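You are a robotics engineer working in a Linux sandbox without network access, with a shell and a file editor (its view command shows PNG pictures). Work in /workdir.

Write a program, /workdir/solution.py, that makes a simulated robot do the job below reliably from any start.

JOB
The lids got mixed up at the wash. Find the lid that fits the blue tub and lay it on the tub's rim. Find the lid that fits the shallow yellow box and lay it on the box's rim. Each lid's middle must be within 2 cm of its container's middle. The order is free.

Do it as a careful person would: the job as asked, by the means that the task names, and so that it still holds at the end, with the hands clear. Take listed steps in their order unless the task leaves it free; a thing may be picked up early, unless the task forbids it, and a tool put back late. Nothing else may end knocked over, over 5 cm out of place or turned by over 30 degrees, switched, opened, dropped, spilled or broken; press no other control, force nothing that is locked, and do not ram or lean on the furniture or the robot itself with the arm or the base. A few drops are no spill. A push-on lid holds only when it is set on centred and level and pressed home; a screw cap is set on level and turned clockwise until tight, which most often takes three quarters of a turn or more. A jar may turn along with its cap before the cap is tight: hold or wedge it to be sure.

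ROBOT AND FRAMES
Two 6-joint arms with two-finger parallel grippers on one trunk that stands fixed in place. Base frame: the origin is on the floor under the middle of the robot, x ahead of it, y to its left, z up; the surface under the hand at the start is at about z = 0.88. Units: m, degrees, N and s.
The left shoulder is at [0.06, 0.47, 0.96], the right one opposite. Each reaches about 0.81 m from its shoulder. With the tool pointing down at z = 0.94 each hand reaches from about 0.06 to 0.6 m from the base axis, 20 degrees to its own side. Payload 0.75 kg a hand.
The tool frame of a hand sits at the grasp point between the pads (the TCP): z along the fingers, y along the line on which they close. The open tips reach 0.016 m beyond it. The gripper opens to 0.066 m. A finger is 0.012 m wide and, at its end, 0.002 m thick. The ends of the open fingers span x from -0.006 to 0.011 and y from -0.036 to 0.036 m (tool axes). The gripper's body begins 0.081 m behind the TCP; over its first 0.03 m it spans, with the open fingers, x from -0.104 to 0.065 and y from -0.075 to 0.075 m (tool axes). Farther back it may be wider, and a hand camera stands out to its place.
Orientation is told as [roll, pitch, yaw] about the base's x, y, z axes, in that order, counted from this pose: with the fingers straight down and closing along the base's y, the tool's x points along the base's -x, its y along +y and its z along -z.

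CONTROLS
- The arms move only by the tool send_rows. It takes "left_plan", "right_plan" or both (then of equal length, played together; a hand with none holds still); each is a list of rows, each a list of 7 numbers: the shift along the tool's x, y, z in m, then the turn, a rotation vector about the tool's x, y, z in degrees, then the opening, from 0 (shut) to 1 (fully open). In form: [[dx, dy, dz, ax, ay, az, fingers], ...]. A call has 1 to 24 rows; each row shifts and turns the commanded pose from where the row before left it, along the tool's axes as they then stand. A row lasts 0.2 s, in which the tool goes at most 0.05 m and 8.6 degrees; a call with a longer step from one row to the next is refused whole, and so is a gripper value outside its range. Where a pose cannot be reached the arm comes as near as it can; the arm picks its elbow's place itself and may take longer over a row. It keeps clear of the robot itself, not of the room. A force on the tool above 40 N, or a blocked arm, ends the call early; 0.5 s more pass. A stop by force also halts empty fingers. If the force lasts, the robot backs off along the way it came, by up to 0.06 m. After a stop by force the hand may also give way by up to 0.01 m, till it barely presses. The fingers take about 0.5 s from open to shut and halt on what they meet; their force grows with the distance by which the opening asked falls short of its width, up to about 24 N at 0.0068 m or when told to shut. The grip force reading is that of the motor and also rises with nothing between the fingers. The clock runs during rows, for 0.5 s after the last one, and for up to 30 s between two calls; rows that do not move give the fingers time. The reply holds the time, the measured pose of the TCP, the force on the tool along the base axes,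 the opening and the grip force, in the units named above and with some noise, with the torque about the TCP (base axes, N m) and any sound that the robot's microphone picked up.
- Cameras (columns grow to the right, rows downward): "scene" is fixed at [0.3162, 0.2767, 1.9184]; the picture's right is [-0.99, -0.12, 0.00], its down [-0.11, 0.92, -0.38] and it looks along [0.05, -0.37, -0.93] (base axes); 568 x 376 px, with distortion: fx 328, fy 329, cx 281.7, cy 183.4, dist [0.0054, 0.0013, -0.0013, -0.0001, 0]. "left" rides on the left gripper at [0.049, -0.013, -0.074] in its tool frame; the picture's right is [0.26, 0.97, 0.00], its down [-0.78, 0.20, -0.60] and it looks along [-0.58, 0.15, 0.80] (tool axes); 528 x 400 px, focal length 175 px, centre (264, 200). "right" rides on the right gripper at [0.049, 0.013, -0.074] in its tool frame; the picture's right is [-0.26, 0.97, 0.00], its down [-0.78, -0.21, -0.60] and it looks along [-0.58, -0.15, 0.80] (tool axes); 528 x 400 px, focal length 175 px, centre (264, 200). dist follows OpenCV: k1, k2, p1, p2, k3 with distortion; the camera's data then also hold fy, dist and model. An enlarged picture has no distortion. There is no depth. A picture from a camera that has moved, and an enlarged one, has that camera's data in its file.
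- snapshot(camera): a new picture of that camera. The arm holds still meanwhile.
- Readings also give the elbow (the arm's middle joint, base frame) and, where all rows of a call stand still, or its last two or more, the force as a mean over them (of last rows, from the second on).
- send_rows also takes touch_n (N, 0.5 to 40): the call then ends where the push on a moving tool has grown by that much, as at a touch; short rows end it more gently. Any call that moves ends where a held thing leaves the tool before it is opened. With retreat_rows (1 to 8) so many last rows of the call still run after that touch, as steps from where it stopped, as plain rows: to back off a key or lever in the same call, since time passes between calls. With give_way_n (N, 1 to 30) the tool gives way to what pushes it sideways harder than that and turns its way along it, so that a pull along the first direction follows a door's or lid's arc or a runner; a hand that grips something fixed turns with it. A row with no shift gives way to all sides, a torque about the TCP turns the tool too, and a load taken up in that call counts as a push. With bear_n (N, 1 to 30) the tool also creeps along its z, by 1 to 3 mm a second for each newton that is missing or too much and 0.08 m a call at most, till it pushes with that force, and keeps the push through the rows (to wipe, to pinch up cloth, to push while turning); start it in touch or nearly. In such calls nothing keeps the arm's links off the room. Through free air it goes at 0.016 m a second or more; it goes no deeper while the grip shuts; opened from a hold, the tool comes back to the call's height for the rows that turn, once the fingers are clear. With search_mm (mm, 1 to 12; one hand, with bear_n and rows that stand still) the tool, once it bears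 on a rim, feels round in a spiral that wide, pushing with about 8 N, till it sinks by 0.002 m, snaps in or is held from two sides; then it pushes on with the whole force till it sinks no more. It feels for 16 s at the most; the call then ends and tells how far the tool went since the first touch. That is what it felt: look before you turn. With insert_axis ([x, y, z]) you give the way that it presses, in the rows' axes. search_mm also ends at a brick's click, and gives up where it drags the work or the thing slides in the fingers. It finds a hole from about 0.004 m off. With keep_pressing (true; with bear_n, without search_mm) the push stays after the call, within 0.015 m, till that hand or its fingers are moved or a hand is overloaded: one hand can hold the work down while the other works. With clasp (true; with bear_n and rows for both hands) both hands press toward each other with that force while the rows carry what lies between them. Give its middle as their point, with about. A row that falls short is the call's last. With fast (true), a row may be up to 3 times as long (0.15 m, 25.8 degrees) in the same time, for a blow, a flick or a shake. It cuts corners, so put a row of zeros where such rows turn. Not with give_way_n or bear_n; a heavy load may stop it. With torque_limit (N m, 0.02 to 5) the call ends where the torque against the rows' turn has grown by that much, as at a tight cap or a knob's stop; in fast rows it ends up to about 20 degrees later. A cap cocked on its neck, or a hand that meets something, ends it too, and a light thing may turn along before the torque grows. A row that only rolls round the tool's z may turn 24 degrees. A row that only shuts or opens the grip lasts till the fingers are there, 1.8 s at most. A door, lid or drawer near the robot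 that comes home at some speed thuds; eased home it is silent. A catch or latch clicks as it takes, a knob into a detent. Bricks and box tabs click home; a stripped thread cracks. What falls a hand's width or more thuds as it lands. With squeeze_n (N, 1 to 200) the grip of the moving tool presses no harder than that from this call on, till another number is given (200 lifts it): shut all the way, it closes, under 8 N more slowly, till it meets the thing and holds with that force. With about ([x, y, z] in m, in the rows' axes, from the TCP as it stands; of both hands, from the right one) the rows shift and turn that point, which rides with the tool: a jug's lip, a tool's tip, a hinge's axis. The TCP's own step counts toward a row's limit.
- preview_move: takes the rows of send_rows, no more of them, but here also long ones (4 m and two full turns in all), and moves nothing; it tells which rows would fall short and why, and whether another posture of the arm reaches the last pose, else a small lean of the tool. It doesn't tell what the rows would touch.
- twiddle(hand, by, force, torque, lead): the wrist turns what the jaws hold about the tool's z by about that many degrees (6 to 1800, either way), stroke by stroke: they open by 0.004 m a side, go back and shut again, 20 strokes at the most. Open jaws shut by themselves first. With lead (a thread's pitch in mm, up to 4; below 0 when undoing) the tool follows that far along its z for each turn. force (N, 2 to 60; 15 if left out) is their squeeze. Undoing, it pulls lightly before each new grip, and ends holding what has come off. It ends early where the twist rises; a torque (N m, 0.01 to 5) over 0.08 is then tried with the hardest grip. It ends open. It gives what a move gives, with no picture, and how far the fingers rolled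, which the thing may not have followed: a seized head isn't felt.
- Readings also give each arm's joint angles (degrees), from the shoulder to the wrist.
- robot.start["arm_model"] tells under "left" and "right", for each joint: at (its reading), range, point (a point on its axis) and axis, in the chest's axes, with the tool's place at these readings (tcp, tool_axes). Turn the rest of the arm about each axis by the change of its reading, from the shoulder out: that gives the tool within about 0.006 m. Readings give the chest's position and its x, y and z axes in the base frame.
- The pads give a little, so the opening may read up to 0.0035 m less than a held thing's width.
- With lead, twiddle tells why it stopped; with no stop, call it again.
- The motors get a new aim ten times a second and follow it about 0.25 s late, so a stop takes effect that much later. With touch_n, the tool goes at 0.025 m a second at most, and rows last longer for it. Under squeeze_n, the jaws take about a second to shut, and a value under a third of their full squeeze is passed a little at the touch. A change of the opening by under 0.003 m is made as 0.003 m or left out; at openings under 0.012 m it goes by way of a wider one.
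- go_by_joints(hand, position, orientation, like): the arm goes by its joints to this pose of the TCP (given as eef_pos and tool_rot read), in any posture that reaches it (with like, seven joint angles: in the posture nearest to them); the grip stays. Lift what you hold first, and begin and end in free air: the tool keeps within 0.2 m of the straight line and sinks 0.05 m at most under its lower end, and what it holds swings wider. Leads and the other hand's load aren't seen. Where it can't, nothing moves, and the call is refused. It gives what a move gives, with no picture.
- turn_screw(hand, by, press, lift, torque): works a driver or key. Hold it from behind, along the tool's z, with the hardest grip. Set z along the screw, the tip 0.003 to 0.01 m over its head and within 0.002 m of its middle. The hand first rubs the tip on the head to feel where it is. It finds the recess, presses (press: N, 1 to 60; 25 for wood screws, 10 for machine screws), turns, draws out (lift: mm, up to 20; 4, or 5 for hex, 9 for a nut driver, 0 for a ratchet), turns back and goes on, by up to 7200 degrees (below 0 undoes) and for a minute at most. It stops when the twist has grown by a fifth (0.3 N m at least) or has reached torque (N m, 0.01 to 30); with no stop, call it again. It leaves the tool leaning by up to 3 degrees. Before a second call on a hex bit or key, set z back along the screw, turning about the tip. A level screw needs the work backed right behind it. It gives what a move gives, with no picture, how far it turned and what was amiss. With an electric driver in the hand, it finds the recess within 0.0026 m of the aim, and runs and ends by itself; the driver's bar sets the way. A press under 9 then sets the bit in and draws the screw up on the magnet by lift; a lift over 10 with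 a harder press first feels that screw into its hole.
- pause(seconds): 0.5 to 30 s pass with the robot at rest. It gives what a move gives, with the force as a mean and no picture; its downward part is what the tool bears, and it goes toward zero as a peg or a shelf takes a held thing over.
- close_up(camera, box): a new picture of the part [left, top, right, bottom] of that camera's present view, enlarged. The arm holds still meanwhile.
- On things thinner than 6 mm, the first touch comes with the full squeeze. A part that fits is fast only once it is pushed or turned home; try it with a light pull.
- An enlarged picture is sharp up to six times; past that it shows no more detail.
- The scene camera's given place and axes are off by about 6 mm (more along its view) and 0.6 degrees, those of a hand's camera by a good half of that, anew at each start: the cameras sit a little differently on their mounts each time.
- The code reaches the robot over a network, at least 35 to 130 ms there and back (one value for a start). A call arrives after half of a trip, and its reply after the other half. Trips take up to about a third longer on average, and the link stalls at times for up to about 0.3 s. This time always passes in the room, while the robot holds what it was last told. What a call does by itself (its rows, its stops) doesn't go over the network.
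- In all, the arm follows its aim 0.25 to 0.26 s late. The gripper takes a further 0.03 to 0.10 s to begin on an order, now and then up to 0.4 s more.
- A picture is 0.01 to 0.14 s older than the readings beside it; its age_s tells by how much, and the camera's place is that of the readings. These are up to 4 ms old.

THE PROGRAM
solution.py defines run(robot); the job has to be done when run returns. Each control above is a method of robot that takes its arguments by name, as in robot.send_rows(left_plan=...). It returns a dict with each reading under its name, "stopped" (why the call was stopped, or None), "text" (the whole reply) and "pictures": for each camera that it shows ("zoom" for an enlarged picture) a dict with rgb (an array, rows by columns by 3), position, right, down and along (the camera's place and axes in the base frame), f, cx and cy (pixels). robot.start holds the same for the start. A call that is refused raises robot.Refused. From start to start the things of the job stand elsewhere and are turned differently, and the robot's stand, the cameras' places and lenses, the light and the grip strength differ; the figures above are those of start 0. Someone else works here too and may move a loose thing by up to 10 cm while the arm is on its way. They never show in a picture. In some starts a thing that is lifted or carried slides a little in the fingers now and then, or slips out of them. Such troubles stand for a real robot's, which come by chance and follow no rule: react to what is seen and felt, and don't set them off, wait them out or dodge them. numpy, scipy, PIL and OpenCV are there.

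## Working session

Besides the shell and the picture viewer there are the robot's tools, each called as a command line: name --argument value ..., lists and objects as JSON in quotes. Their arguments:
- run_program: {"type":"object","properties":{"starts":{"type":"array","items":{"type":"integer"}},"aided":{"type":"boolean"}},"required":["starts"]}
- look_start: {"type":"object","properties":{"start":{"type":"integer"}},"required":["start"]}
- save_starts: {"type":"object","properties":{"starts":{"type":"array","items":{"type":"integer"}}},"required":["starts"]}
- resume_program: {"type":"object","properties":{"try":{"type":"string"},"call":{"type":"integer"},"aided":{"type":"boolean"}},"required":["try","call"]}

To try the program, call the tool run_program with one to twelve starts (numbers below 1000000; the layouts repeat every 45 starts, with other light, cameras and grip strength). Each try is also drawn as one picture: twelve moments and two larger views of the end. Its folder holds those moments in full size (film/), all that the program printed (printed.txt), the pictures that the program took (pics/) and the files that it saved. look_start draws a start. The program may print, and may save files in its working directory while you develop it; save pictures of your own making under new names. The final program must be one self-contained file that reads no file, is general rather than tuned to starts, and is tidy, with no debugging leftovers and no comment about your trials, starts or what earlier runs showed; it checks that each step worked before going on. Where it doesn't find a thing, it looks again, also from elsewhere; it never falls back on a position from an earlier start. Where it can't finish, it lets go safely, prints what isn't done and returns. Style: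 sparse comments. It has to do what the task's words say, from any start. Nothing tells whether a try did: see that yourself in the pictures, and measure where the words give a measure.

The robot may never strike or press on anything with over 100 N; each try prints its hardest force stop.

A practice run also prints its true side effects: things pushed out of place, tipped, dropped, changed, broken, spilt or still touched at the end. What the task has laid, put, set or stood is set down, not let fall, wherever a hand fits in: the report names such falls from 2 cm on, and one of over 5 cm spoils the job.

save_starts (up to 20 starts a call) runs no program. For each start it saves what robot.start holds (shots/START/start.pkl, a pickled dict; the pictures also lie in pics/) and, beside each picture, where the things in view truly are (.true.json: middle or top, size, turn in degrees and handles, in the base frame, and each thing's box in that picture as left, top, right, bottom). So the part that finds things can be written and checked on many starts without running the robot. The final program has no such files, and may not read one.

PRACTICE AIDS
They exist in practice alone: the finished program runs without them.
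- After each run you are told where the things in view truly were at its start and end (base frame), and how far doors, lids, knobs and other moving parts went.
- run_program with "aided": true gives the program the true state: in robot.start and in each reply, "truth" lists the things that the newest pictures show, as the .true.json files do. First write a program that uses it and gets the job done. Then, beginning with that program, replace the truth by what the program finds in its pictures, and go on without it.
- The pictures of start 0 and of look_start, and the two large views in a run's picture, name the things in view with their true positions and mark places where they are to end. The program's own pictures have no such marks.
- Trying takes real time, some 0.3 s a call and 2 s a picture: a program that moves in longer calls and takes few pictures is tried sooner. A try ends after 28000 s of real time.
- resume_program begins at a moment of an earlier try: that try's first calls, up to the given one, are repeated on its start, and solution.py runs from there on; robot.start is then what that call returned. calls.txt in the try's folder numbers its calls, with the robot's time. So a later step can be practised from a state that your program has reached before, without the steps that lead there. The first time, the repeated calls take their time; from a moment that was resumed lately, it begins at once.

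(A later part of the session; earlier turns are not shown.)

run_program --starts '[934,935,900,903,914,922,928,932,940,944,942,910]'

```text
start 934: the program ran to its end; ended at 168 s after 148 calls; force stops 0; side effects: none; picture: runs/049_start934/film.png
truly, at the start (base frame, m): blue tub lid middle [0.42, 0.22, 1.009], turned -180.0 degrees; blue tub middle [0.479, 0.074, 0.908], turned -59.0 degrees; yellow food box lid middle [0.48, -0.45, 1.009], turned 90.0 degrees; yellow food box middle [0.56, -0.22, 1.006], turned -180.0 degrees; sugar pot middle [0.42, 0.22, 0.942], turned 90.0 degrees; mixing bowl middle [0.56, -0.22, 0.935], turned 90.0 degrees; measuring cup middle [0.48, -0.45, 0.943], turned 90.0 degrees; mug middle [0.617, 0.217, 0.936], turned -85.0 degrees; top counter drawer middle [0.543, 0.449, 0.744], slid to 0.0 (shut 0.0, open 0.46)
truly, at the end (base frame, m): blue tub lid middle [0.479, 0.073, 0.936], turned -60.0 degrees; blue tub middle [0.479, 0.074, 0.908], turned -59.0 degrees; yellow food box lid middle [0.561, -0.219, 1.022], turned -180.0 degrees; yellow food box middle [0.56, -0.22, 1.006], turned -180.0 degrees; sugar pot lid middle [0.42, -0.698, 0.915], turned 90.0 degrees; measuring cup middle [0.48, -0.45, 0.943], turned 90.0 degrees
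truly, parts that move: top counter drawer slides from 0 (shut) to 460 (open) mm: 0 at the start, 0 to 0 on the way, 0 at the end; calculator clear key slides from 0 (shut) to 2 (open) mm: -0 at the start, -0 to -0 on the way, -0 at the end; calculator zero key slides from 0 (shut) to 2 (open) mm: -0 at the start, -0 to -0 on the way, -0 at the end; calculator one key slides from 0 (shut) to 2 (open) mm: -0 at the start, -0 to -0 on the way, -0 at the end; calculator divide key slides from 0 (shut) to 2 (open) mm: -0 at the start, -0 to -0 on the way, -0 at the end; calculator two key slides from 0 (shut) to 2 (open) mm: -0 at the start, -0 to -0 on the way, -0 at the end; calculator equals key slides from 0 (shut) to 2 (open) mm: -0 at the start, -0 to -0 on the way, -0 at the end; calculator four key slides from 0 (shut) to 2 (open) mm: -0 at the start, -0 to -0 on the way, -0 at the end

start 935: the program ran to its end; ended at 180 s after 144 calls; force stops 0; side effects: none; picture: runs/049_start935/film.png
truly, at the start (base frame, m): blue tub lid middle [0.42, 0.27, 1.009], turned -180.0 degrees; blue tub middle [0.381, 0.13, 0.908], turned -78.0 degrees; yellow food box lid middle [0.48, -0.4, 1.009], turned 90.0 degrees; yellow food box middle [0.56, -0.17, 1.006], turned -180.0 degrees; sugar pot middle [0.42, 0.27, 0.942], turned 90.0 degrees; mixing bowl middle [0.56, -0.17, 0.935], turned 90.0 degrees; measuring cup middle [0.48, -0.4, 0.943], turned 90.0 degrees; calculator equals key middle [0.62, 0.137, 0.899], slid to -0.0 (shut 0.0, open 0.002); calculator divide key middle [0.625, 0.161, 0.899], slid to -0.0 (shut 0.0, open 0.002); calculator zero key middle [0.63, 0.184, 0.899], slid to -0.0 (shut 0.0, open 0.002); mug middle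 [0.617, 0.267, 0.936], turned -85.0 degrees; calculator plus key middle [0.643, 0.132, 0.899], slid to -0.0 (shut 0.0, open 0.002); calculator three key middle [0.648, 0.156, 0.899], slid to -0.0 (shut 0.0, open 0.002)
truly, at the end (base frame, m): blue tub lid middle [0.381, 0.13, 0.936], turned -78.0 degrees; blue tub middle [0.381, 0.13, 0.908], turned -78.0 degrees; yellow food box lid middle [0.56, -0.173, 1.022], turned 180.0 degrees; yellow food box middle [0.56, -0.17, 1.006], turned -180.0 degrees; sugar pot lid middle [0.475, -0.6, 0.915], turned 90.0 degrees; measuring cup middle [0.48, -0.4, 0.943], turned 90.0 degrees
truly, parts that move: calculator equals key slides from 0 (shut) to 2 (open) mm: -0 at the start, -0 to -0 on the way, -0 at the end; calculator divide key slides from 0 (shut) to 2 (open) mm: -0 at the start, -0 to -0 on the way, -0 at the end; calculator zero key slides from 0 (shut) to 2 (open) mm: -0 at the start, -0 to -0 on the way, -0 at the end; calculator plus key slides from 0 (shut) to 2 (open) mm: -0 at the start, -0 to -0 on the way, -0 at the end; calculator three key slides from 0 (shut) to 2 (open) mm: -0 at the start, -0 to -0 on the way, -0 at the end; calculator one key slides from 0 (shut) to 2 (open) mm: -0 at the start, -0 to -0 on the way, -0 at the end; calculator two key slides from 0 (shut) to 2 (open) mm: -0 at the start, -0 to -0 on the way, -0 at the end; calculator four key slides from 0 (shut) to 2 (open) mm: -0 at the start, -0 to -0 on the way, -0 at the end

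start 900: the program ran to its end; ended at 165 s after 143 calls; force stops 0; side effects: none; picture: runs/049_start900/film.png
truly, at the start (base frame, m): blue tub lid middle [0.42, 0.27, 1.009], turned -180.0 degrees; blue tub middle [0.395, 0.11, 0.908], turned -160.0 degrees; yellow food box lid middle [0.48, -0.4, 1.009], turned 90.0 degrees; yellow food box middle [0.56, -0.17, 1.006], turned 180.0 degrees; sugar pot middle [0.42, 0.27, 0.942], turned 90.0 degrees; mixing bowl middle [0.56, -0.17, 0.935], turned 90.0 degrees; measuring cup middle [0.48, -0.4, 0.943], turned 90.0 degrees; calculator equals key middle [0.62, 0.137, 0.899], slid to -0.0 (shut 0.0, open 0.002); calculator divide key middle [0.625, 0.16, 0.899], slid to -0.0 (shut 0.0, open 0.002); calculator zero key middle [0.63, 0.184, 0.899], slid to -0.0 (shut 0.0, open 0.002); calculator plus key middle [0.643, 0.132, 0.899], slid to -0.0 (shut 0.0, open 0.002); mug middle [0.617, 0.266, 0.936], turned -85.0 degrees; calculator three key middle [0.648, 0.156, 0.899], slid to -0.0 (shut 0.0, open 0.002)
truly, at the end (base frame, m): blue tub lid middle [0.396, 0.11, 0.936], turned -160.0 degrees; blue tub middle [0.395, 0.11, 0.908], turned -160.0 degrees; yellow food box lid middle [0.561, -0.167, 1.022], turned 1.0 degrees; yellow food box middle [0.56, -0.17, 1.006], turned -180.0 degrees; sugar pot lid middle [0.453, -0.6, 0.915], turned 90.0 degrees; measuring cup middle [0.482, -0.393, 0.943], turned 91.0 degrees
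truly, parts that move: calculator equals key slides from 0 (shut) to 2 (open) mm: -0 at the start, -0 to -0 on the way, -0 at the end; calculator divide key slides from 0 (shut) to 2 (open) mm: -0 at the start, -0 to -0 on the way, -0 at the end; calculator zero key slides from 0 (shut) to 2 (open) mm: -0 at the start, -0 to -0 on the way, -0 at the end; calculator plus key slides from 0 (shut) to 2 (open) mm: -0 at the start, -0 to -0 on the way, -0 at the end; calculator three key slides from 0 (shut) to 2 (open) mm: -0 at the start, -0 to -0 on the way, -0 at the end; calculator one key slides from 0 (shut) to 2 (open) mm: -0 at the start, -0 to -0 on the way, -0 at the end; calculator clear key slides from 0 (shut) to 2 (open) mm: -0 at the start, -0 to -0 on the way, -0 at the end; calculator two key slides from 0 (shut) to 2 (open) mm: -0 at the start, -0 to -0 on the way, -0 at the end

start 903: the program ran to its end; ended at 166 s after 150 calls; force stops 0; side effects: none; picture: runs/049_start903/film.png
truly, at the start (base frame, m): blue tub lid middle [0.42, 0.22, 1.009], turned -180.0 degrees; blue tub middle [0.375, -0.017, 0.908], turned -74.0 degrees; yellow food box lid middle [0.48, -0.45, 1.009], turned 90.0 degrees; yellow food box middle [0.56, -0.22, 1.006], turned 180.0 degrees; sugar pot middle [0.42, 0.22, 0.942], turned 90.0 degrees; mixing bowl middle [0.56, -0.22, 0.935], turned 90.0 degrees; measuring cup middle [0.48, -0.45, 0.943], turned 90.0 degrees
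truly, at the end (base frame, m): blue tub lid middle [0.378, -0.015, 0.936], turned 107.0 degrees; blue tub middle [0.375, -0.017, 0.908], turned -74.0 degrees; yellow food box lid middle [0.56, -0.217, 1.022], turned -179.0 degrees; yellow food box middle [0.56, -0.22, 1.006], turned -180.0 degrees; sugar pot lid middle [0.42, -0.69, 0.915], turned 90.0 degrees; measuring cup middle [0.48, -0.45, 0.943], turned 90.0 degrees
truly, parts that move: calculator divide key slides from 0 (shut) to 2 (open) mm: -0 at the start, -0 to -0 on the way, -0 at the end; calculator zero key slides from 0 (shut) to 2 (open) mm: -0 at the start, -0 to -0 on the way, -0 at the end; calculator equals key slides from 0 (shut) to 2 (open) mm: -0 at the start, -0 to -0 on the way, -0 at the end; calculator clear key slides from 0 (shut) to 2 (open) mm: -0 at the start, -0 to -0 on the way, -0 at the end; calculator three key slides from 0 (shut) to 2 (open) mm: -0 at the start, -0 to -0 on the way, -0 at the end; calculator two key slides from 0 (shut) to 2 (open) mm: -0 at the start, -0 to -0 on the way, -0 at the end; calculator plus key slides from 0 (shut) to 2 (open) mm: -0 at the start, -0 to -0 on the way, -0 at the end; calculator one key slides from 0 (shut) to 2 (open) mm: -0 at the start, -0 to -0 on the way, -0 at the end

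start 914: the program ran to its end; ended at 171 s after 152 calls; force stops 0; side effects: none; picture: runs/049_start914/film.png
truly, at the start (base frame, m): blue tub lid middle [0.42, 0.22, 1.009], turned -180.0 degrees; blue tub middle [0.348, 0.069, 0.908], turned -82.0 degrees; yellow food box lid middle [0.48, -0.45, 1.009], turned 90.0 degrees; yellow food box middle [0.56, -0.22, 1.006], turned 180.0 degrees; sugar pot middle [0.42, 0.22, 0.942], turned 90.0 degrees; mixing bowl middle [0.56, -0.22, 0.935], turned 90.0 degrees; calculator equals key middle [0.62, 0.087, 0.899], slid to -0.0 (shut 0.0, open 0.002); mug middle [0.617, 0.216, 0.936], turned -85.0 degrees; calculator divide key middle [0.625, 0.11, 0.899], slid to -0.0 (shut 0.0, open 0.002); calculator zero key middle [0.63, 0.134, 0.899], slid to -0.0 (shut 0.0, open 0.002); calculator clear key middle [0.635, 0.157, 0.899], slid to -0.0 (shut 0.0, open 0.002); calculator plus key middle [0.643, 0.082, 0.899], slid to -0.0 (shut 0.0, open 0.002); calculator three key middle [0.648, 0.106, 0.899], slid to -0.0 (shut 0.0, open 0.002); calculator two key middle [0.653, 0.129, 0.899], slid to -0.0 (shut 0.0, open 0.002)
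truly, at the end (base frame, m): blue tub lid middle [0.348, 0.067, 0.936], turned 97.0 degrees; blue tub middle [0.348, 0.069, 0.908], turned -82.0 degrees; yellow food box lid middle [0.56, -0.222, 1.022], turned 180.0 degrees; yellow food box middle [0.56, -0.22, 1.006], turned 180.0 degrees; sugar pot lid middle [0.42, -0.599, 0.915], turned 90.0 degrees; measuring cup middle [0.48, -0.45, 0.943], turned 90.0 degrees
truly, parts that move: calculator equals key slides from 0 (shut) to 2 (open) mm: -0 at the start, -0 to -0 on the way, -0 at the end; calculator divide key slides from 0 (shut) to 2 (open) mm: -0 at the start, -0 to -0 on the way, -0 at the end; calculator zero key slides from 0 (shut) to 2 (open) mm: -0 at the start, -0 to -0 on the way, -0 at the end; calculator clear key slides from 0 (shut) to 2 (open) mm: -0 at the start, -0 to -0 on the way, -0 at the end; calculator plus key slides from 0 (shut) to 2 (open) mm: -0 at the start, -0 to -0 on the way, -0 at the end; calculator three key slides from 0 (shut) to 2 (open) mm: -0 at the start, -0 to -0 on the way, -0 at the end; calculator two key slides from 0 (shut) to 2 (open) mm: -0 at the start, -0 to -0 on the way, -0 at the end; calculator one key slides from 0 (shut) to 2 (open) mm: -0 at the start, -0 to -0 on the way, -0 at the end

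start 922: the program ran to its end; ended at 161 s after 148 calls; force stops 0; side effects: none; picture: runs/049_start922/film.png
truly, at the start (base frame, m): blue tub lid middle [0.42, 0.27, 1.009], turned -180.0 degrees; blue tub middle [0.412, 0.106, 0.908], turned 130.0 degrees; yellow food box lid middle [0.48, -0.4, 1.009], turned 90.0 degrees; yellow food box middle [0.56, -0.17, 1.006], turned 180.0 degrees; sugar pot middle [0.42, 0.27, 0.942], turned 90.0 degrees; mixing bowl middle [0.56, -0.17, 0.935], turned 90.0 degrees; measuring cup middle [0.48, -0.4, 0.943], turned 90.0 degrees; calculator equals key middle [0.62, 0.137, 0.899], slid to -0.0 (shut 0.0, open 0.002); calculator divide key middle [0.625, 0.16, 0.899], slid to -0.0 (shut 0.0, open 0.002); calculator plus key middle [0.643, 0.132, 0.899], slid to -0.0 (shut 0.0, open 0.002); calculator zero key middle [0.63, 0.184, 0.899], slid to -0.0 (shut 0.0, open 0.002); calculator three key middle [0.648, 0.156, 0.899], slid to -0.0 (shut 0.0, open 0.002); mug middle [0.617, 0.266, 0.936], turned -85.0 degrees; calculator clear key middle [0.635, 0.207, 0.899], slid to -0.0 (shut 0.0, open 0.002)
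truly, at the end (base frame, m): blue tub lid middle [0.414, 0.106, 0.936], turned 131.0 degrees; blue tub middle [0.412, 0.106, 0.908], turned 130.0 degrees; yellow food box lid middle [0.562, -0.167, 1.022], turned 180.0 degrees; yellow food box middle [0.561, -0.17, 1.006], turned 180.0 degrees; sugar pot lid middle [0.459, -0.6, 0.915], turned 90.0 degrees; measuring cup middle [0.48, -0.4, 0.943], turned 90.0 degrees
truly, parts that move: calculator equals key slides from 0 (shut) to 2 (open) mm: -0 at the start, -0 to -0 on the way, -0 at the end; calculator divide key slides from 0 (shut) to 2 (open) mm: -0 at the start, -0 to -0 on the way, -0 at the end; calculator plus key slides from 0 (shut) to 2 (open) mm: -0 at the start, -0 to -0 on the way, -0 at the end; calculator zero key slides from 0 (shut) to 2 (open) mm: -0 at the start, -0 to -0 on the way, -0 at the end; calculator three key slides from 0 (shut) to 2 (open) mm: -0 at the start, -0 to -0 on the way, -0 at the end; calculator clear key slides from 0 (shut) to 2 (open) mm: -0 at the start, -0 to -0 on the way, -0 at the end; calculator one key slides from 0 (shut) to 2 (open) mm: -0 at the start, -0 to -0 on the way, -0 at the end; calculator two key slides from 0 (shut) to 2 (open) mm: -0 at the start, -0 to -0 on the way, -0 at the end

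start 928: the program ran to its end; ended at 158 s after 140 calls; force stops 0; side effects: none; picture: runs/049_start928/film.png
truly, at the start (base frame, m): blue tub lid middle [0.42, 0.22, 1.009], turned -180.0 degrees; blue tub middle [0.395, -0.002, 0.908], turned -67.0 degrees; yellow food box lid middle [0.48, -0.45, 1.009], turned 90.0 degrees; yellow food box middle [0.56, -0.22, 1.006], turned 180.0 degrees; sugar pot middle [0.42, 0.22, 0.942], turned 90.0 degrees; mixing bowl middle [0.56, -0.22, 0.935], turned 90.0 degrees; measuring cup middle [0.48, -0.45, 0.943], turned 90.0 degrees; mug middle [0.617, 0.216, 0.936], turned -85.0 degrees; top counter drawer middle [0.543, 0.449, 0.744], slid to 0.0 (shut 0.0, open 0.46)
truly, at the end (base frame, m): blue tub lid middle [0.395, -0.001, 0.936], turned 115.0 degrees; blue tub middle [0.395, -0.002, 0.908], turned -67.0 degrees; yellow food box lid middle [0.561, -0.219, 1.022], turned -179.0 degrees; yellow food box middle [0.56, -0.22, 1.006], turned -180.0 degrees; sugar pot lid middle [0.461, -0.65, 0.915], turned 90.0 degrees; measuring cup middle [0.48, -0.45, 0.943], turned 90.0 degrees
truly, parts that move: top counter drawer slides from 0 (shut) to 460 (open) mm: 0 at the start, 0 to 0 on the way, 0 at the end; calculator clear key slides from 0 (shut) to 2 (open) mm: -0 at the start, -0 to -0 on the way, -0 at the end; calculator zero key slides from 0 (shut) to 2 (open) mm: -0 at the start, -0 to -0 on the way, -0 at the end; calculator divide key slides from 0 (shut) to 2 (open) mm: -0 at the start, -0 to -0 on the way, -0 at the end; calculator equals key slides from 0 (shut) to 2 (open) mm: -0 at the start, -0 to -0 on the way, -0 at the end; calculator three key slides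 from 0 (shut) to 2 (open) mm: -0 at the start, -0 to -0 on the way, -0 at the end; calculator two key slides from 0 (shut) to 2 (open) mm: -0 at the start, -0 to -0 on the way, -0 at the end; calculator plus key slides from 0 (shut) to 2 (open) mm: -0 at the start, -0 to -0 on the way, -0 at the end

start 932: the program ran to its end; ended at 166 s after 143 calls; force stops 0; side effects: none; picture: runs/049_start932/film.png
truly, at the start (base frame, m): blue tub lid middle [0.52, 0.32, 1.009], turned -180.0 degrees; blue tub middle [0.595, 0.062, 0.908], turned 4.0 degrees; yellow food box lid middle [0.58, -0.35, 1.009], turned 90.0 degrees; yellow food box middle [0.66, -0.12, 1.006], turned 180.0 degrees; measuring cup middle [0.58, -0.35, 0.943], turned 90.0 degrees
truly, at the end (base frame, m): blue tub lid middle [0.594, 0.064, 0.936], turned -175.0 degrees; blue tub middle [0.595, 0.062, 0.908], turned 4.0 degrees; yellow food box lid middle [0.661, -0.122, 1.022], turned 0.0 degrees; yellow food box middle [0.662, -0.12, 1.006], turned 180.0 degrees; sugar pot lid middle [0.52, -0.504, 0.915], turned 90.0 degrees
truly, parts that move: calculator clear key slides from 0 (shut) to 2 (open) mm: -0 at the start, -0 to -0 on the way, -0 at the end; calculator zero key slides from 0 (shut) to 2 (open) mm: -0 at the start, -0 to -0 on the way, -0 at the end; calculator divide key slides from 0 (shut) to 2 (open) mm: -0 at the start, -0 to -0 on the way, -0 at the end; calculator equals key slides from 0 (shut) to 2 (open) mm: -0 at the start, -0 to -0 on the way, -0 at the end; calculator two key slides from 0 (shut) to 2 (open) mm: -0 at the start, -0 to -0 on the way, -0 at the end; calculator one key slides from 0 (shut) to 2 (open) mm: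 -0 at the start, -0 to -0 on the way, -0 at the end; calculator three key slides from 0 (shut) to 2 (open) mm: -0 at the start, -0 to -0 on the way, -0 at the end; calculator plus key slides from 0 (shut) to 2 (open) mm: -0 at the start, -0 to -0 on the way, -0 at the end

start 940: the program ran to its end; ended at 177 s after 153 calls; force stops 0; side effects: none; picture: runs/049_start940/film.png
truly, at the start (base frame, m): blue tub lid middle [0.52, 0.32, 1.009], turned -180.0 degrees; blue tub middle [0.481, 0.122, 0.908], turned 22.0 degrees; yellow food box lid middle [0.58, -0.35, 1.009], turned 90.0 degrees; yellow food box middle [0.66, -0.12, 1.006], turned 180.0 degrees; measuring cup middle [0.58, -0.35, 0.943], turned 90.0 degrees
truly, at the end (base frame, m): blue tub lid middle [0.481, 0.123, 0.936], turned -157.0 degrees; blue tub middle [0.481, 0.122, 0.908], turned 22.0 degrees; yellow food box lid middle [0.661, -0.121, 1.022], turned 0.0 degrees; yellow food box middle [0.662, -0.12, 1.006], turned -180.0 degrees; sugar pot lid middle [0.52, -0.479, 0.915], turned 90.0 degrees
truly, parts that move: calculator divide key slides from 0 (shut) to 2 (open) mm: -0 at the start, -0 to -0 on the way, -0 at the end; calculator equals key slides from 0 (shut) to 2 (open) mm: -0 at the start, -0 to -0 on the way, -0 at the end; calculator two key slides from 0 (shut) to 2 (open) mm: -0 at the start, -0 to -0 on the way, -0 at the end; calculator three key slides from 0 (shut) to 2 (open) mm: -0 at the start, -0 to -0 on the way, -0 at the end; calculator plus key slides from 0 (shut) to 2 (open) mm: -0 at the start, -0 to -0 on the way, -0 at the end; calculator five key slides from 0 (shut) to 2 (open) mm: -0 at the start, -0 to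 -0 on the way, -0 at the end; calculator six key slides from 0 (shut) to 2 (open) mm: -0 at the start, -0 to -0 on the way, -0 at the end; calculator minus key slides from 0 (shut) to 2 (open) mm: -0 at the start, -0 to -0 on the way, -0 at the end

start 944: the program ran to its end; ended at 160 s after 154 calls; force stops 0; side effects: none; picture: runs/049_start944/film.png
truly, at the start (base frame, m): blue tub lid middle [0.42, 0.22, 1.009], turned -180.0 degrees; blue tub middle [0.364, 0.059, 0.908], turned 119.0 degrees; yellow food box lid middle [0.48, -0.45, 1.009], turned 90.0 degrees; yellow food box middle [0.56, -0.22, 1.006], turned 180.0 degrees; sugar pot middle [0.42, 0.22, 0.942], turned 90.0 degrees; mixing bowl middle [0.56, -0.22, 0.935], turned 90.0 degrees; calculator equals key middle [0.62, 0.087, 0.899], slid to -0.0 (shut 0.0, open 0.002); calculator divide key middle [0.625, 0.11, 0.899], slid to -0.0 (shut 0.0, open 0.002); mug middle [0.617, 0.216, 0.936], turned -85.0 degrees; calculator zero key middle [0.63, 0.134, 0.899], slid to -0.0 (shut 0.0, open 0.002); calculator plus key middle [0.643, 0.082, 0.899], slid to -0.0 (shut 0.0, open 0.002); calculator clear key middle [0.635, 0.157, 0.899], slid to -0.0 (shut 0.0, open 0.002); calculator three key middle [0.648, 0.106, 0.899], slid to -0.0 (shut 0.0, open 0.002); calculator two key middle [0.653, 0.129, 0.899], slid to -0.0 (shut 0.0, open 0.002); calculator one key middle [0.658, 0.152, 0.899], slid to -0.0 (shut 0.0, open 0.002); calculator minus key middle [0.666, 0.077, 0.899], slid to -0.0 (shut 0.0, open 0.002)
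truly, at the end (base frame, m): blue tub lid middle [0.363, 0.058, 0.936], turned 119.0 degrees; blue tub middle [0.364, 0.059, 0.908], turned 119.0 degrees; yellow food box lid middle [0.561, -0.219, 1.022], turned -179.0 degrees; yellow food box middle [0.56, -0.22, 1.006], turned -180.0 degrees; sugar pot lid middle [0.355, -0.65, 0.915], turned 90.0 degrees; measuring cup middle [0.48, -0.45, 0.943], turned 90.0 degrees
truly, parts that move: calculator equals key slides from 0 (shut) to 2 (open) mm: -0 at the start, -0 to -0 on the way, -0 at the end; calculator divide key slides from 0 (shut) to 2 (open) mm: -0 at the start, -0 to -0 on the way, -0 at the end; calculator zero key slides from 0 (shut) to 2 (open) mm: -0 at the start, -0 to -0 on the way, -0 at the end; calculator plus key slides from 0 (shut) to 2 (open) mm: -0 at the start, -0 to -0 on the way, -0 at the end; calculator clear key slides from 0 (shut) to 2 (open) mm: -0 at the start, -0 to -0 on the way, -0 at the end; calculator three key slides from 0 (shut) to 2 (open) mm: -0 at the start, -0 to -0 on the way, -0 at the end; calculator two key slides from 0 (shut) to 2 (open) mm: -0 at the start, -0 to -0 on the way, -0 at the end; calculator one key slides from 0 (shut) to 2 (open) mm: -0 at the start, -0 to -0 on the way, -0 at the end

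start 942: the program ran to its end; ended at 177 s after 150 calls; force stops 0; side effects: none; picture: runs/049_start942/film.png
truly, at the start (base frame, m): blue tub lid middle [0.47, 0.27, 1.009], turned -180.0 degrees; blue tub middle [0.475, 0.051, 0.908], turned -125.0 degrees; yellow food box lid middle [0.53, -0.4, 1.009], turned 90.0 degrees; yellow food box middle [0.61, -0.17, 1.006], turned -180.0 degrees; sugar pot middle [0.47, 0.27, 0.942], turned 90.0 degrees; mixing bowl middle [0.61, -0.17, 0.935], turned 90.0 degrees; measuring cup middle [0.53, -0.4, 0.943], turned 90.0 degrees
truly, at the end (base frame, m): blue tub lid middle [0.48, 0.046, 0.936], turned -124.0 degrees; blue tub middle [0.479, 0.048, 0.908], turned -125.0 degrees; yellow food box lid middle [0.61, -0.168, 1.022], turned 0.0 degrees; yellow food box middle [0.61, -0.17, 1.006], turned -180.0 degrees; sugar pot lid middle [0.47, -0.531, 0.915], turned 90.0 degrees
truly, parts that move: calculator clear key slides from 0 (shut) to 2 (open) mm: -0 at the start, -0 to -0 on the way, -0 at the end; calculator zero key slides from 0 (shut) to 2 (open) mm: -0 at the start, -0 to -0 on the way, -0 at the end; calculator divide key slides from 0 (shut) to 2 (open) mm: -0 at the start, -0 to -0 on the way, -0 at the end; calculator one key slides from 0 (shut) to 2 (open) mm: -0 at the start, -0 to -0 on the way, -0 at the end; calculator equals key slides from 0 (shut) to 2 (open) mm: -0 at the start, -0 to -0 on the way, -0 at the end; calculator two key slides from 0 (shut) to 2 (open) mm: -0 at the start, -0 to -0 on the way, -0 at the end; calculator three key slides from 0 (shut) to 2 (open) mm: -0 at the start, -0 to -0 on the way, -0 at the end; calculator four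 key slides from 0 (shut) to 2 (open) mm: -0 at the start, -0 to -0 on the way, -0 at the end
blue tub: no hand can push the lid of the blue tub further

start 910: the program ran to its end; ended at 213 s after 161 calls; force stops 0; side effects: none; picture: runs/049_start910/film.png
truly, at the start (base frame, m): blue tub lid middle [0.42, 0.32, 1.009], turned -180.0 degrees; blue tub middle [0.374, 0.083, 0.908], turned -131.0 degrees; yellow food box lid middle [0.48, -0.35, 1.009], turned 90.0 degrees; yellow food box middle [0.56, -0.12, 1.006], turned 180.0 degrees; measuring cup middle [0.48, -0.35, 0.943], turned 90.0 degrees; mixing bowl middle [0.56, -0.12, 0.935], turned 90.0 degrees; sugar pot middle [0.42, 0.32, 0.942], turned 90.0 degrees; calculator equals key middle [0.62, 0.187, 0.899], slid to -0.0 (shut 0.0, open 0.002); calculator divide key middle [0.625, 0.21, 0.899], slid to -0.0 (shut 0.0, open 0.002); calculator plus key middle [0.643, 0.182, 0.899], slid to -0.0 (shut 0.0, open 0.002)
truly, at the end (base frame, m): blue tub lid middle [0.373, 0.081, 0.936], turned -132.0 degrees; blue tub middle [0.374, 0.083, 0.908], turned -131.0 degrees; yellow food box lid middle [0.56, -0.123, 1.022], turned -1.0 degrees; yellow food box middle [0.56, -0.12, 1.006], turned 180.0 degrees; sugar pot lid middle [0.367, -0.55, 0.915], turned 90.0 degrees; rice cooker lid catch middle [0.667, -0.748, 1.11], slid to -0.0 (shut 0.0, open 0.002); sugar pot middle [0.42, 0.32, 0.942], turned 90.0 degrees; measuring cup middle [0.48, -0.35, 0.943], turned 90.0 degrees
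truly, parts that move: calculator equals key slides from 0 (shut) to 2 (open) mm: -0 at the start, -0 to -0 on the way, -0 at the end; calculator divide key slides from 0 (shut) to 2 (open) mm: -0 at the start, -0 to -0 on the way, -0 at the end; calculator plus key slides from 0 (shut) to 2 (open) mm: -0 at the start, -0 to -0 on the way, -0 at the end; calculator clear key slides from 0 (shut) to 2 (open) mm: -0 at the start, -0 to -0 on the way, -0 at the end; calculator zero key slides from 0 (shut) to 2 (open) mm: -0 at the start, -0 to -0 on the way, -0 at the end; calculator one key slides from 0 (shut) to 2 (open) mm: -0 at the start, -0 to -0 on the way, -0 at the end; calculator two key slides from 0 (shut) to 2 (open) mm: -0 at the start, -0 to -0 on the way, -0 at the end; rice cooker lid catch slides from 0 (shut) to 2 (open) mm: -0 at the start, -0 to -0 on the way, -0 at the end
```

View /workdir/runs/049_start900/film.png

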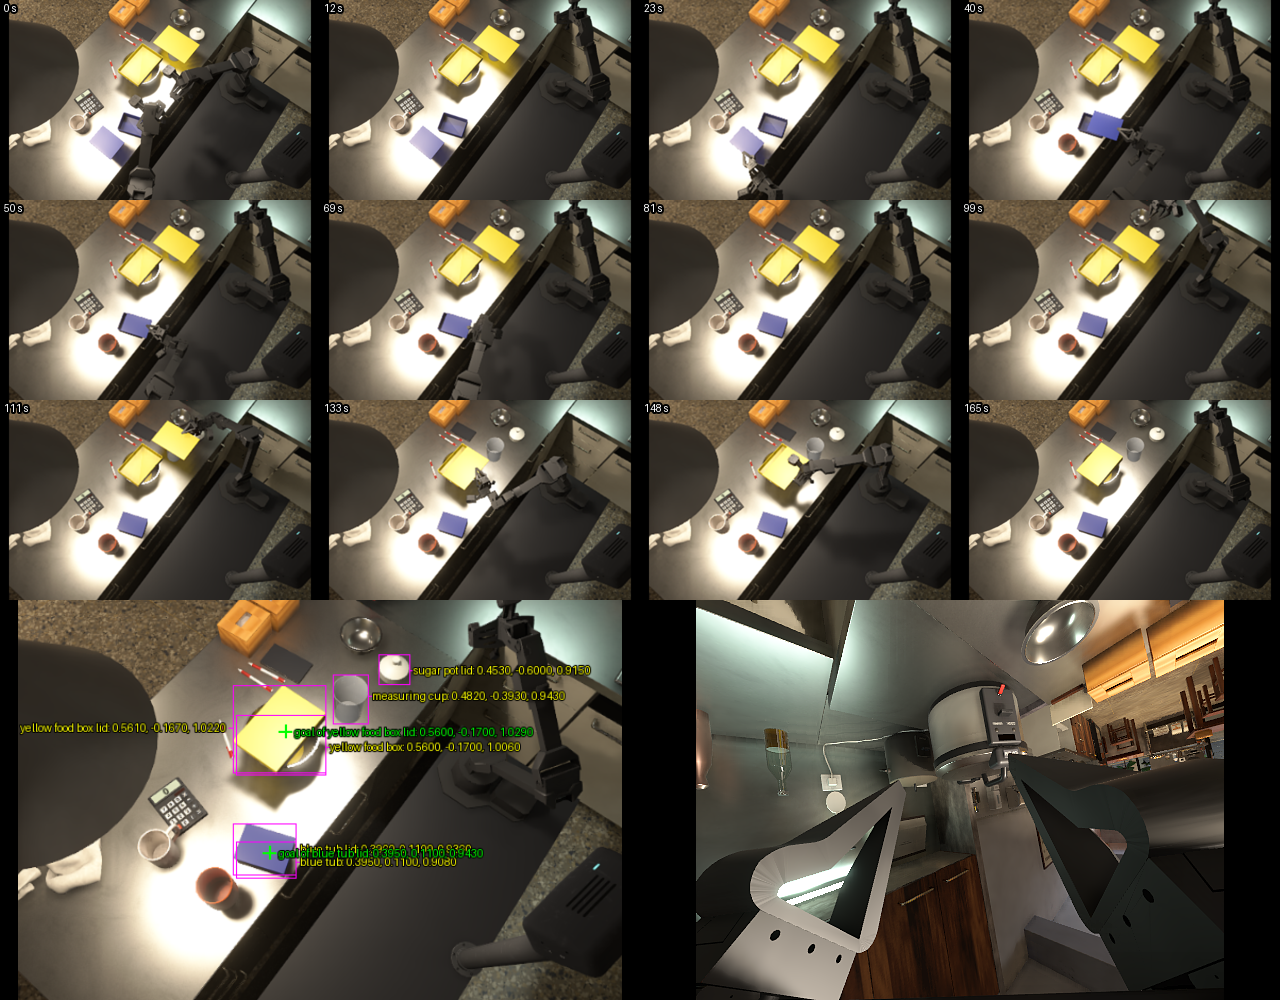

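```bash
cd /workdir/runs; for s in 900 910; do echo == $s; awk '{printf "%s%s ", ($4=="send_rows"?"":$1":"), ($4=="send_rows"?".":substr($4,1,2)"@"int($2))} END{print ""}' 049_start$s/calls.txt; ls 049_start$s/pics | grep -E "(left|right).png" | tr '\n' ' '; echo; done; cat 049_*/printed.txt
```

```text
== 900
1:go@2 . 3:go@6 . 5:sn@6 6:cl@8 7:cl@8 8:cl@8 9:cl@11 10:cl@11 11:sn@11 12:cl@13 13:cl@13 14:cl@14 15:cl@18 16:cl@18 17:sn@20 18:go@23 19:sn@23 . . 22:sn@25 . . . . . . . . . . 33:sn@36 . . 36:cl@40 37:cl@40 . . 40:cl@43 41:sn@43 . 43:cl@45 . 45:cl@46 . 47:cl@47 48:cl@47 . . . . 53:go@58 . 55:cl@59 56:cl@60 57:sn@61 58:go@63 59:sn@63 . . . . . . . . 68:cl@73 . . . 72:go@81 . 74:cl@82 75:cl@84 76:sn@84 77:cl@86 78:cl@86 79:cl@86 80:cl@90 81:cl@91 82:sn@94 83:go@99 84:sn@99 . . 87:sn@102 . . . . . . . . 96:sn@112 . . . 100:cl@121 101:cl@121 . . 104:cl@123 105:sn@124 . 107:cl@125 . 109:cl@126 . 111:cl@127 112:cl@127 . . . . 117:go@137 . 119:cl@138 120:cl@139 121:sn@140 122:go@142 123:sn@142 . . . . . . 130:cl@152 . 132:cl@153 . . . 136:go@159 . 138:cl@160 139:cl@161 140:cl@162 141:cl@163 142:cl@163 143:cl@164 
000_left.png 000_right.png 019_left.png 022_left.png 025_left.png 038_left.png 047_left.png 066_left.png 069_left.png 096_right.png 099_right.png 102_right.png 113_right.png 123_right.png 142_right.png 144_right.png 
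== 910
1:go@2 . 3:go@6 . 5:sn@6 6:cl@8 7:cl@8 8:cl@8 9:cl@12 10:cl@12 11:sn@12 12:cl@14 13:cl@14 14:cl@14 15:go@20 16:sn@20 17:go@23 18:go@28 19:sn@28 20:go@31 21:cl@35 22:cl@36 23:cl@36 24:cl@36 25:sn@38 26:go@42 27:sn@42 . . . 31:sn@46 . . . . . . . . 40:sn@55 . . . 44:cl@65 45:cl@65 . . 48:cl@69 49:sn@69 . 51:cl@71 . 53:cl@72 . 55:cl@74 56:cl@74 . . . . 61:go@84 . 63:cl@85 64:cl@86 65:sn@87 66:go@90 67:sn@90 . . . . 72:cl@97 . 74:cl@99 . . . 78:go@106 . 80:cl@107 81:cl@108 82:sn@109 83:cl@110 84:cl@111 85:cl@111 86:go@117 87:sn@117 88:go@119 89:go@125 90:sn@125 91:go@127 92:cl@132 93:cl@133 94:cl@133 95:cl@134 96:sn@137 97:go@141 98:sn@141 . . . 102:sn@144 . . . . . . . . . . . 114:sn@156 . . . 118:cl@166 119:cl@166 . . 122:cl@169 123:sn@169 . 125:cl@171 . 127:cl@172 . 129:cl@173 130:cl@174 . . . . 135:go@185 . 137:cl@186 138:cl@187 139:sn@188 140:go@190 141:sn@190 . . . . . . 148:cl@199 . 150:cl@201 . . . 154:go@207 . 156:cl@209 157:cl@209 158:cl@210 159:cl@211 160:cl@211 161:cl@212 
000_left.png 000_right.png 019_left.png 023_right.png 030_left.png 033_left.png 037_left.png 048_left.png 059_left.png 078_left.png 081_left.png 104_left.png 108_right.png 115_right.png 118_right.png 122_right.png 135_right.png 145_right.png 163_right.png 166_right.png 
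blue tub: no hand can push the lid of the blue tub further
```

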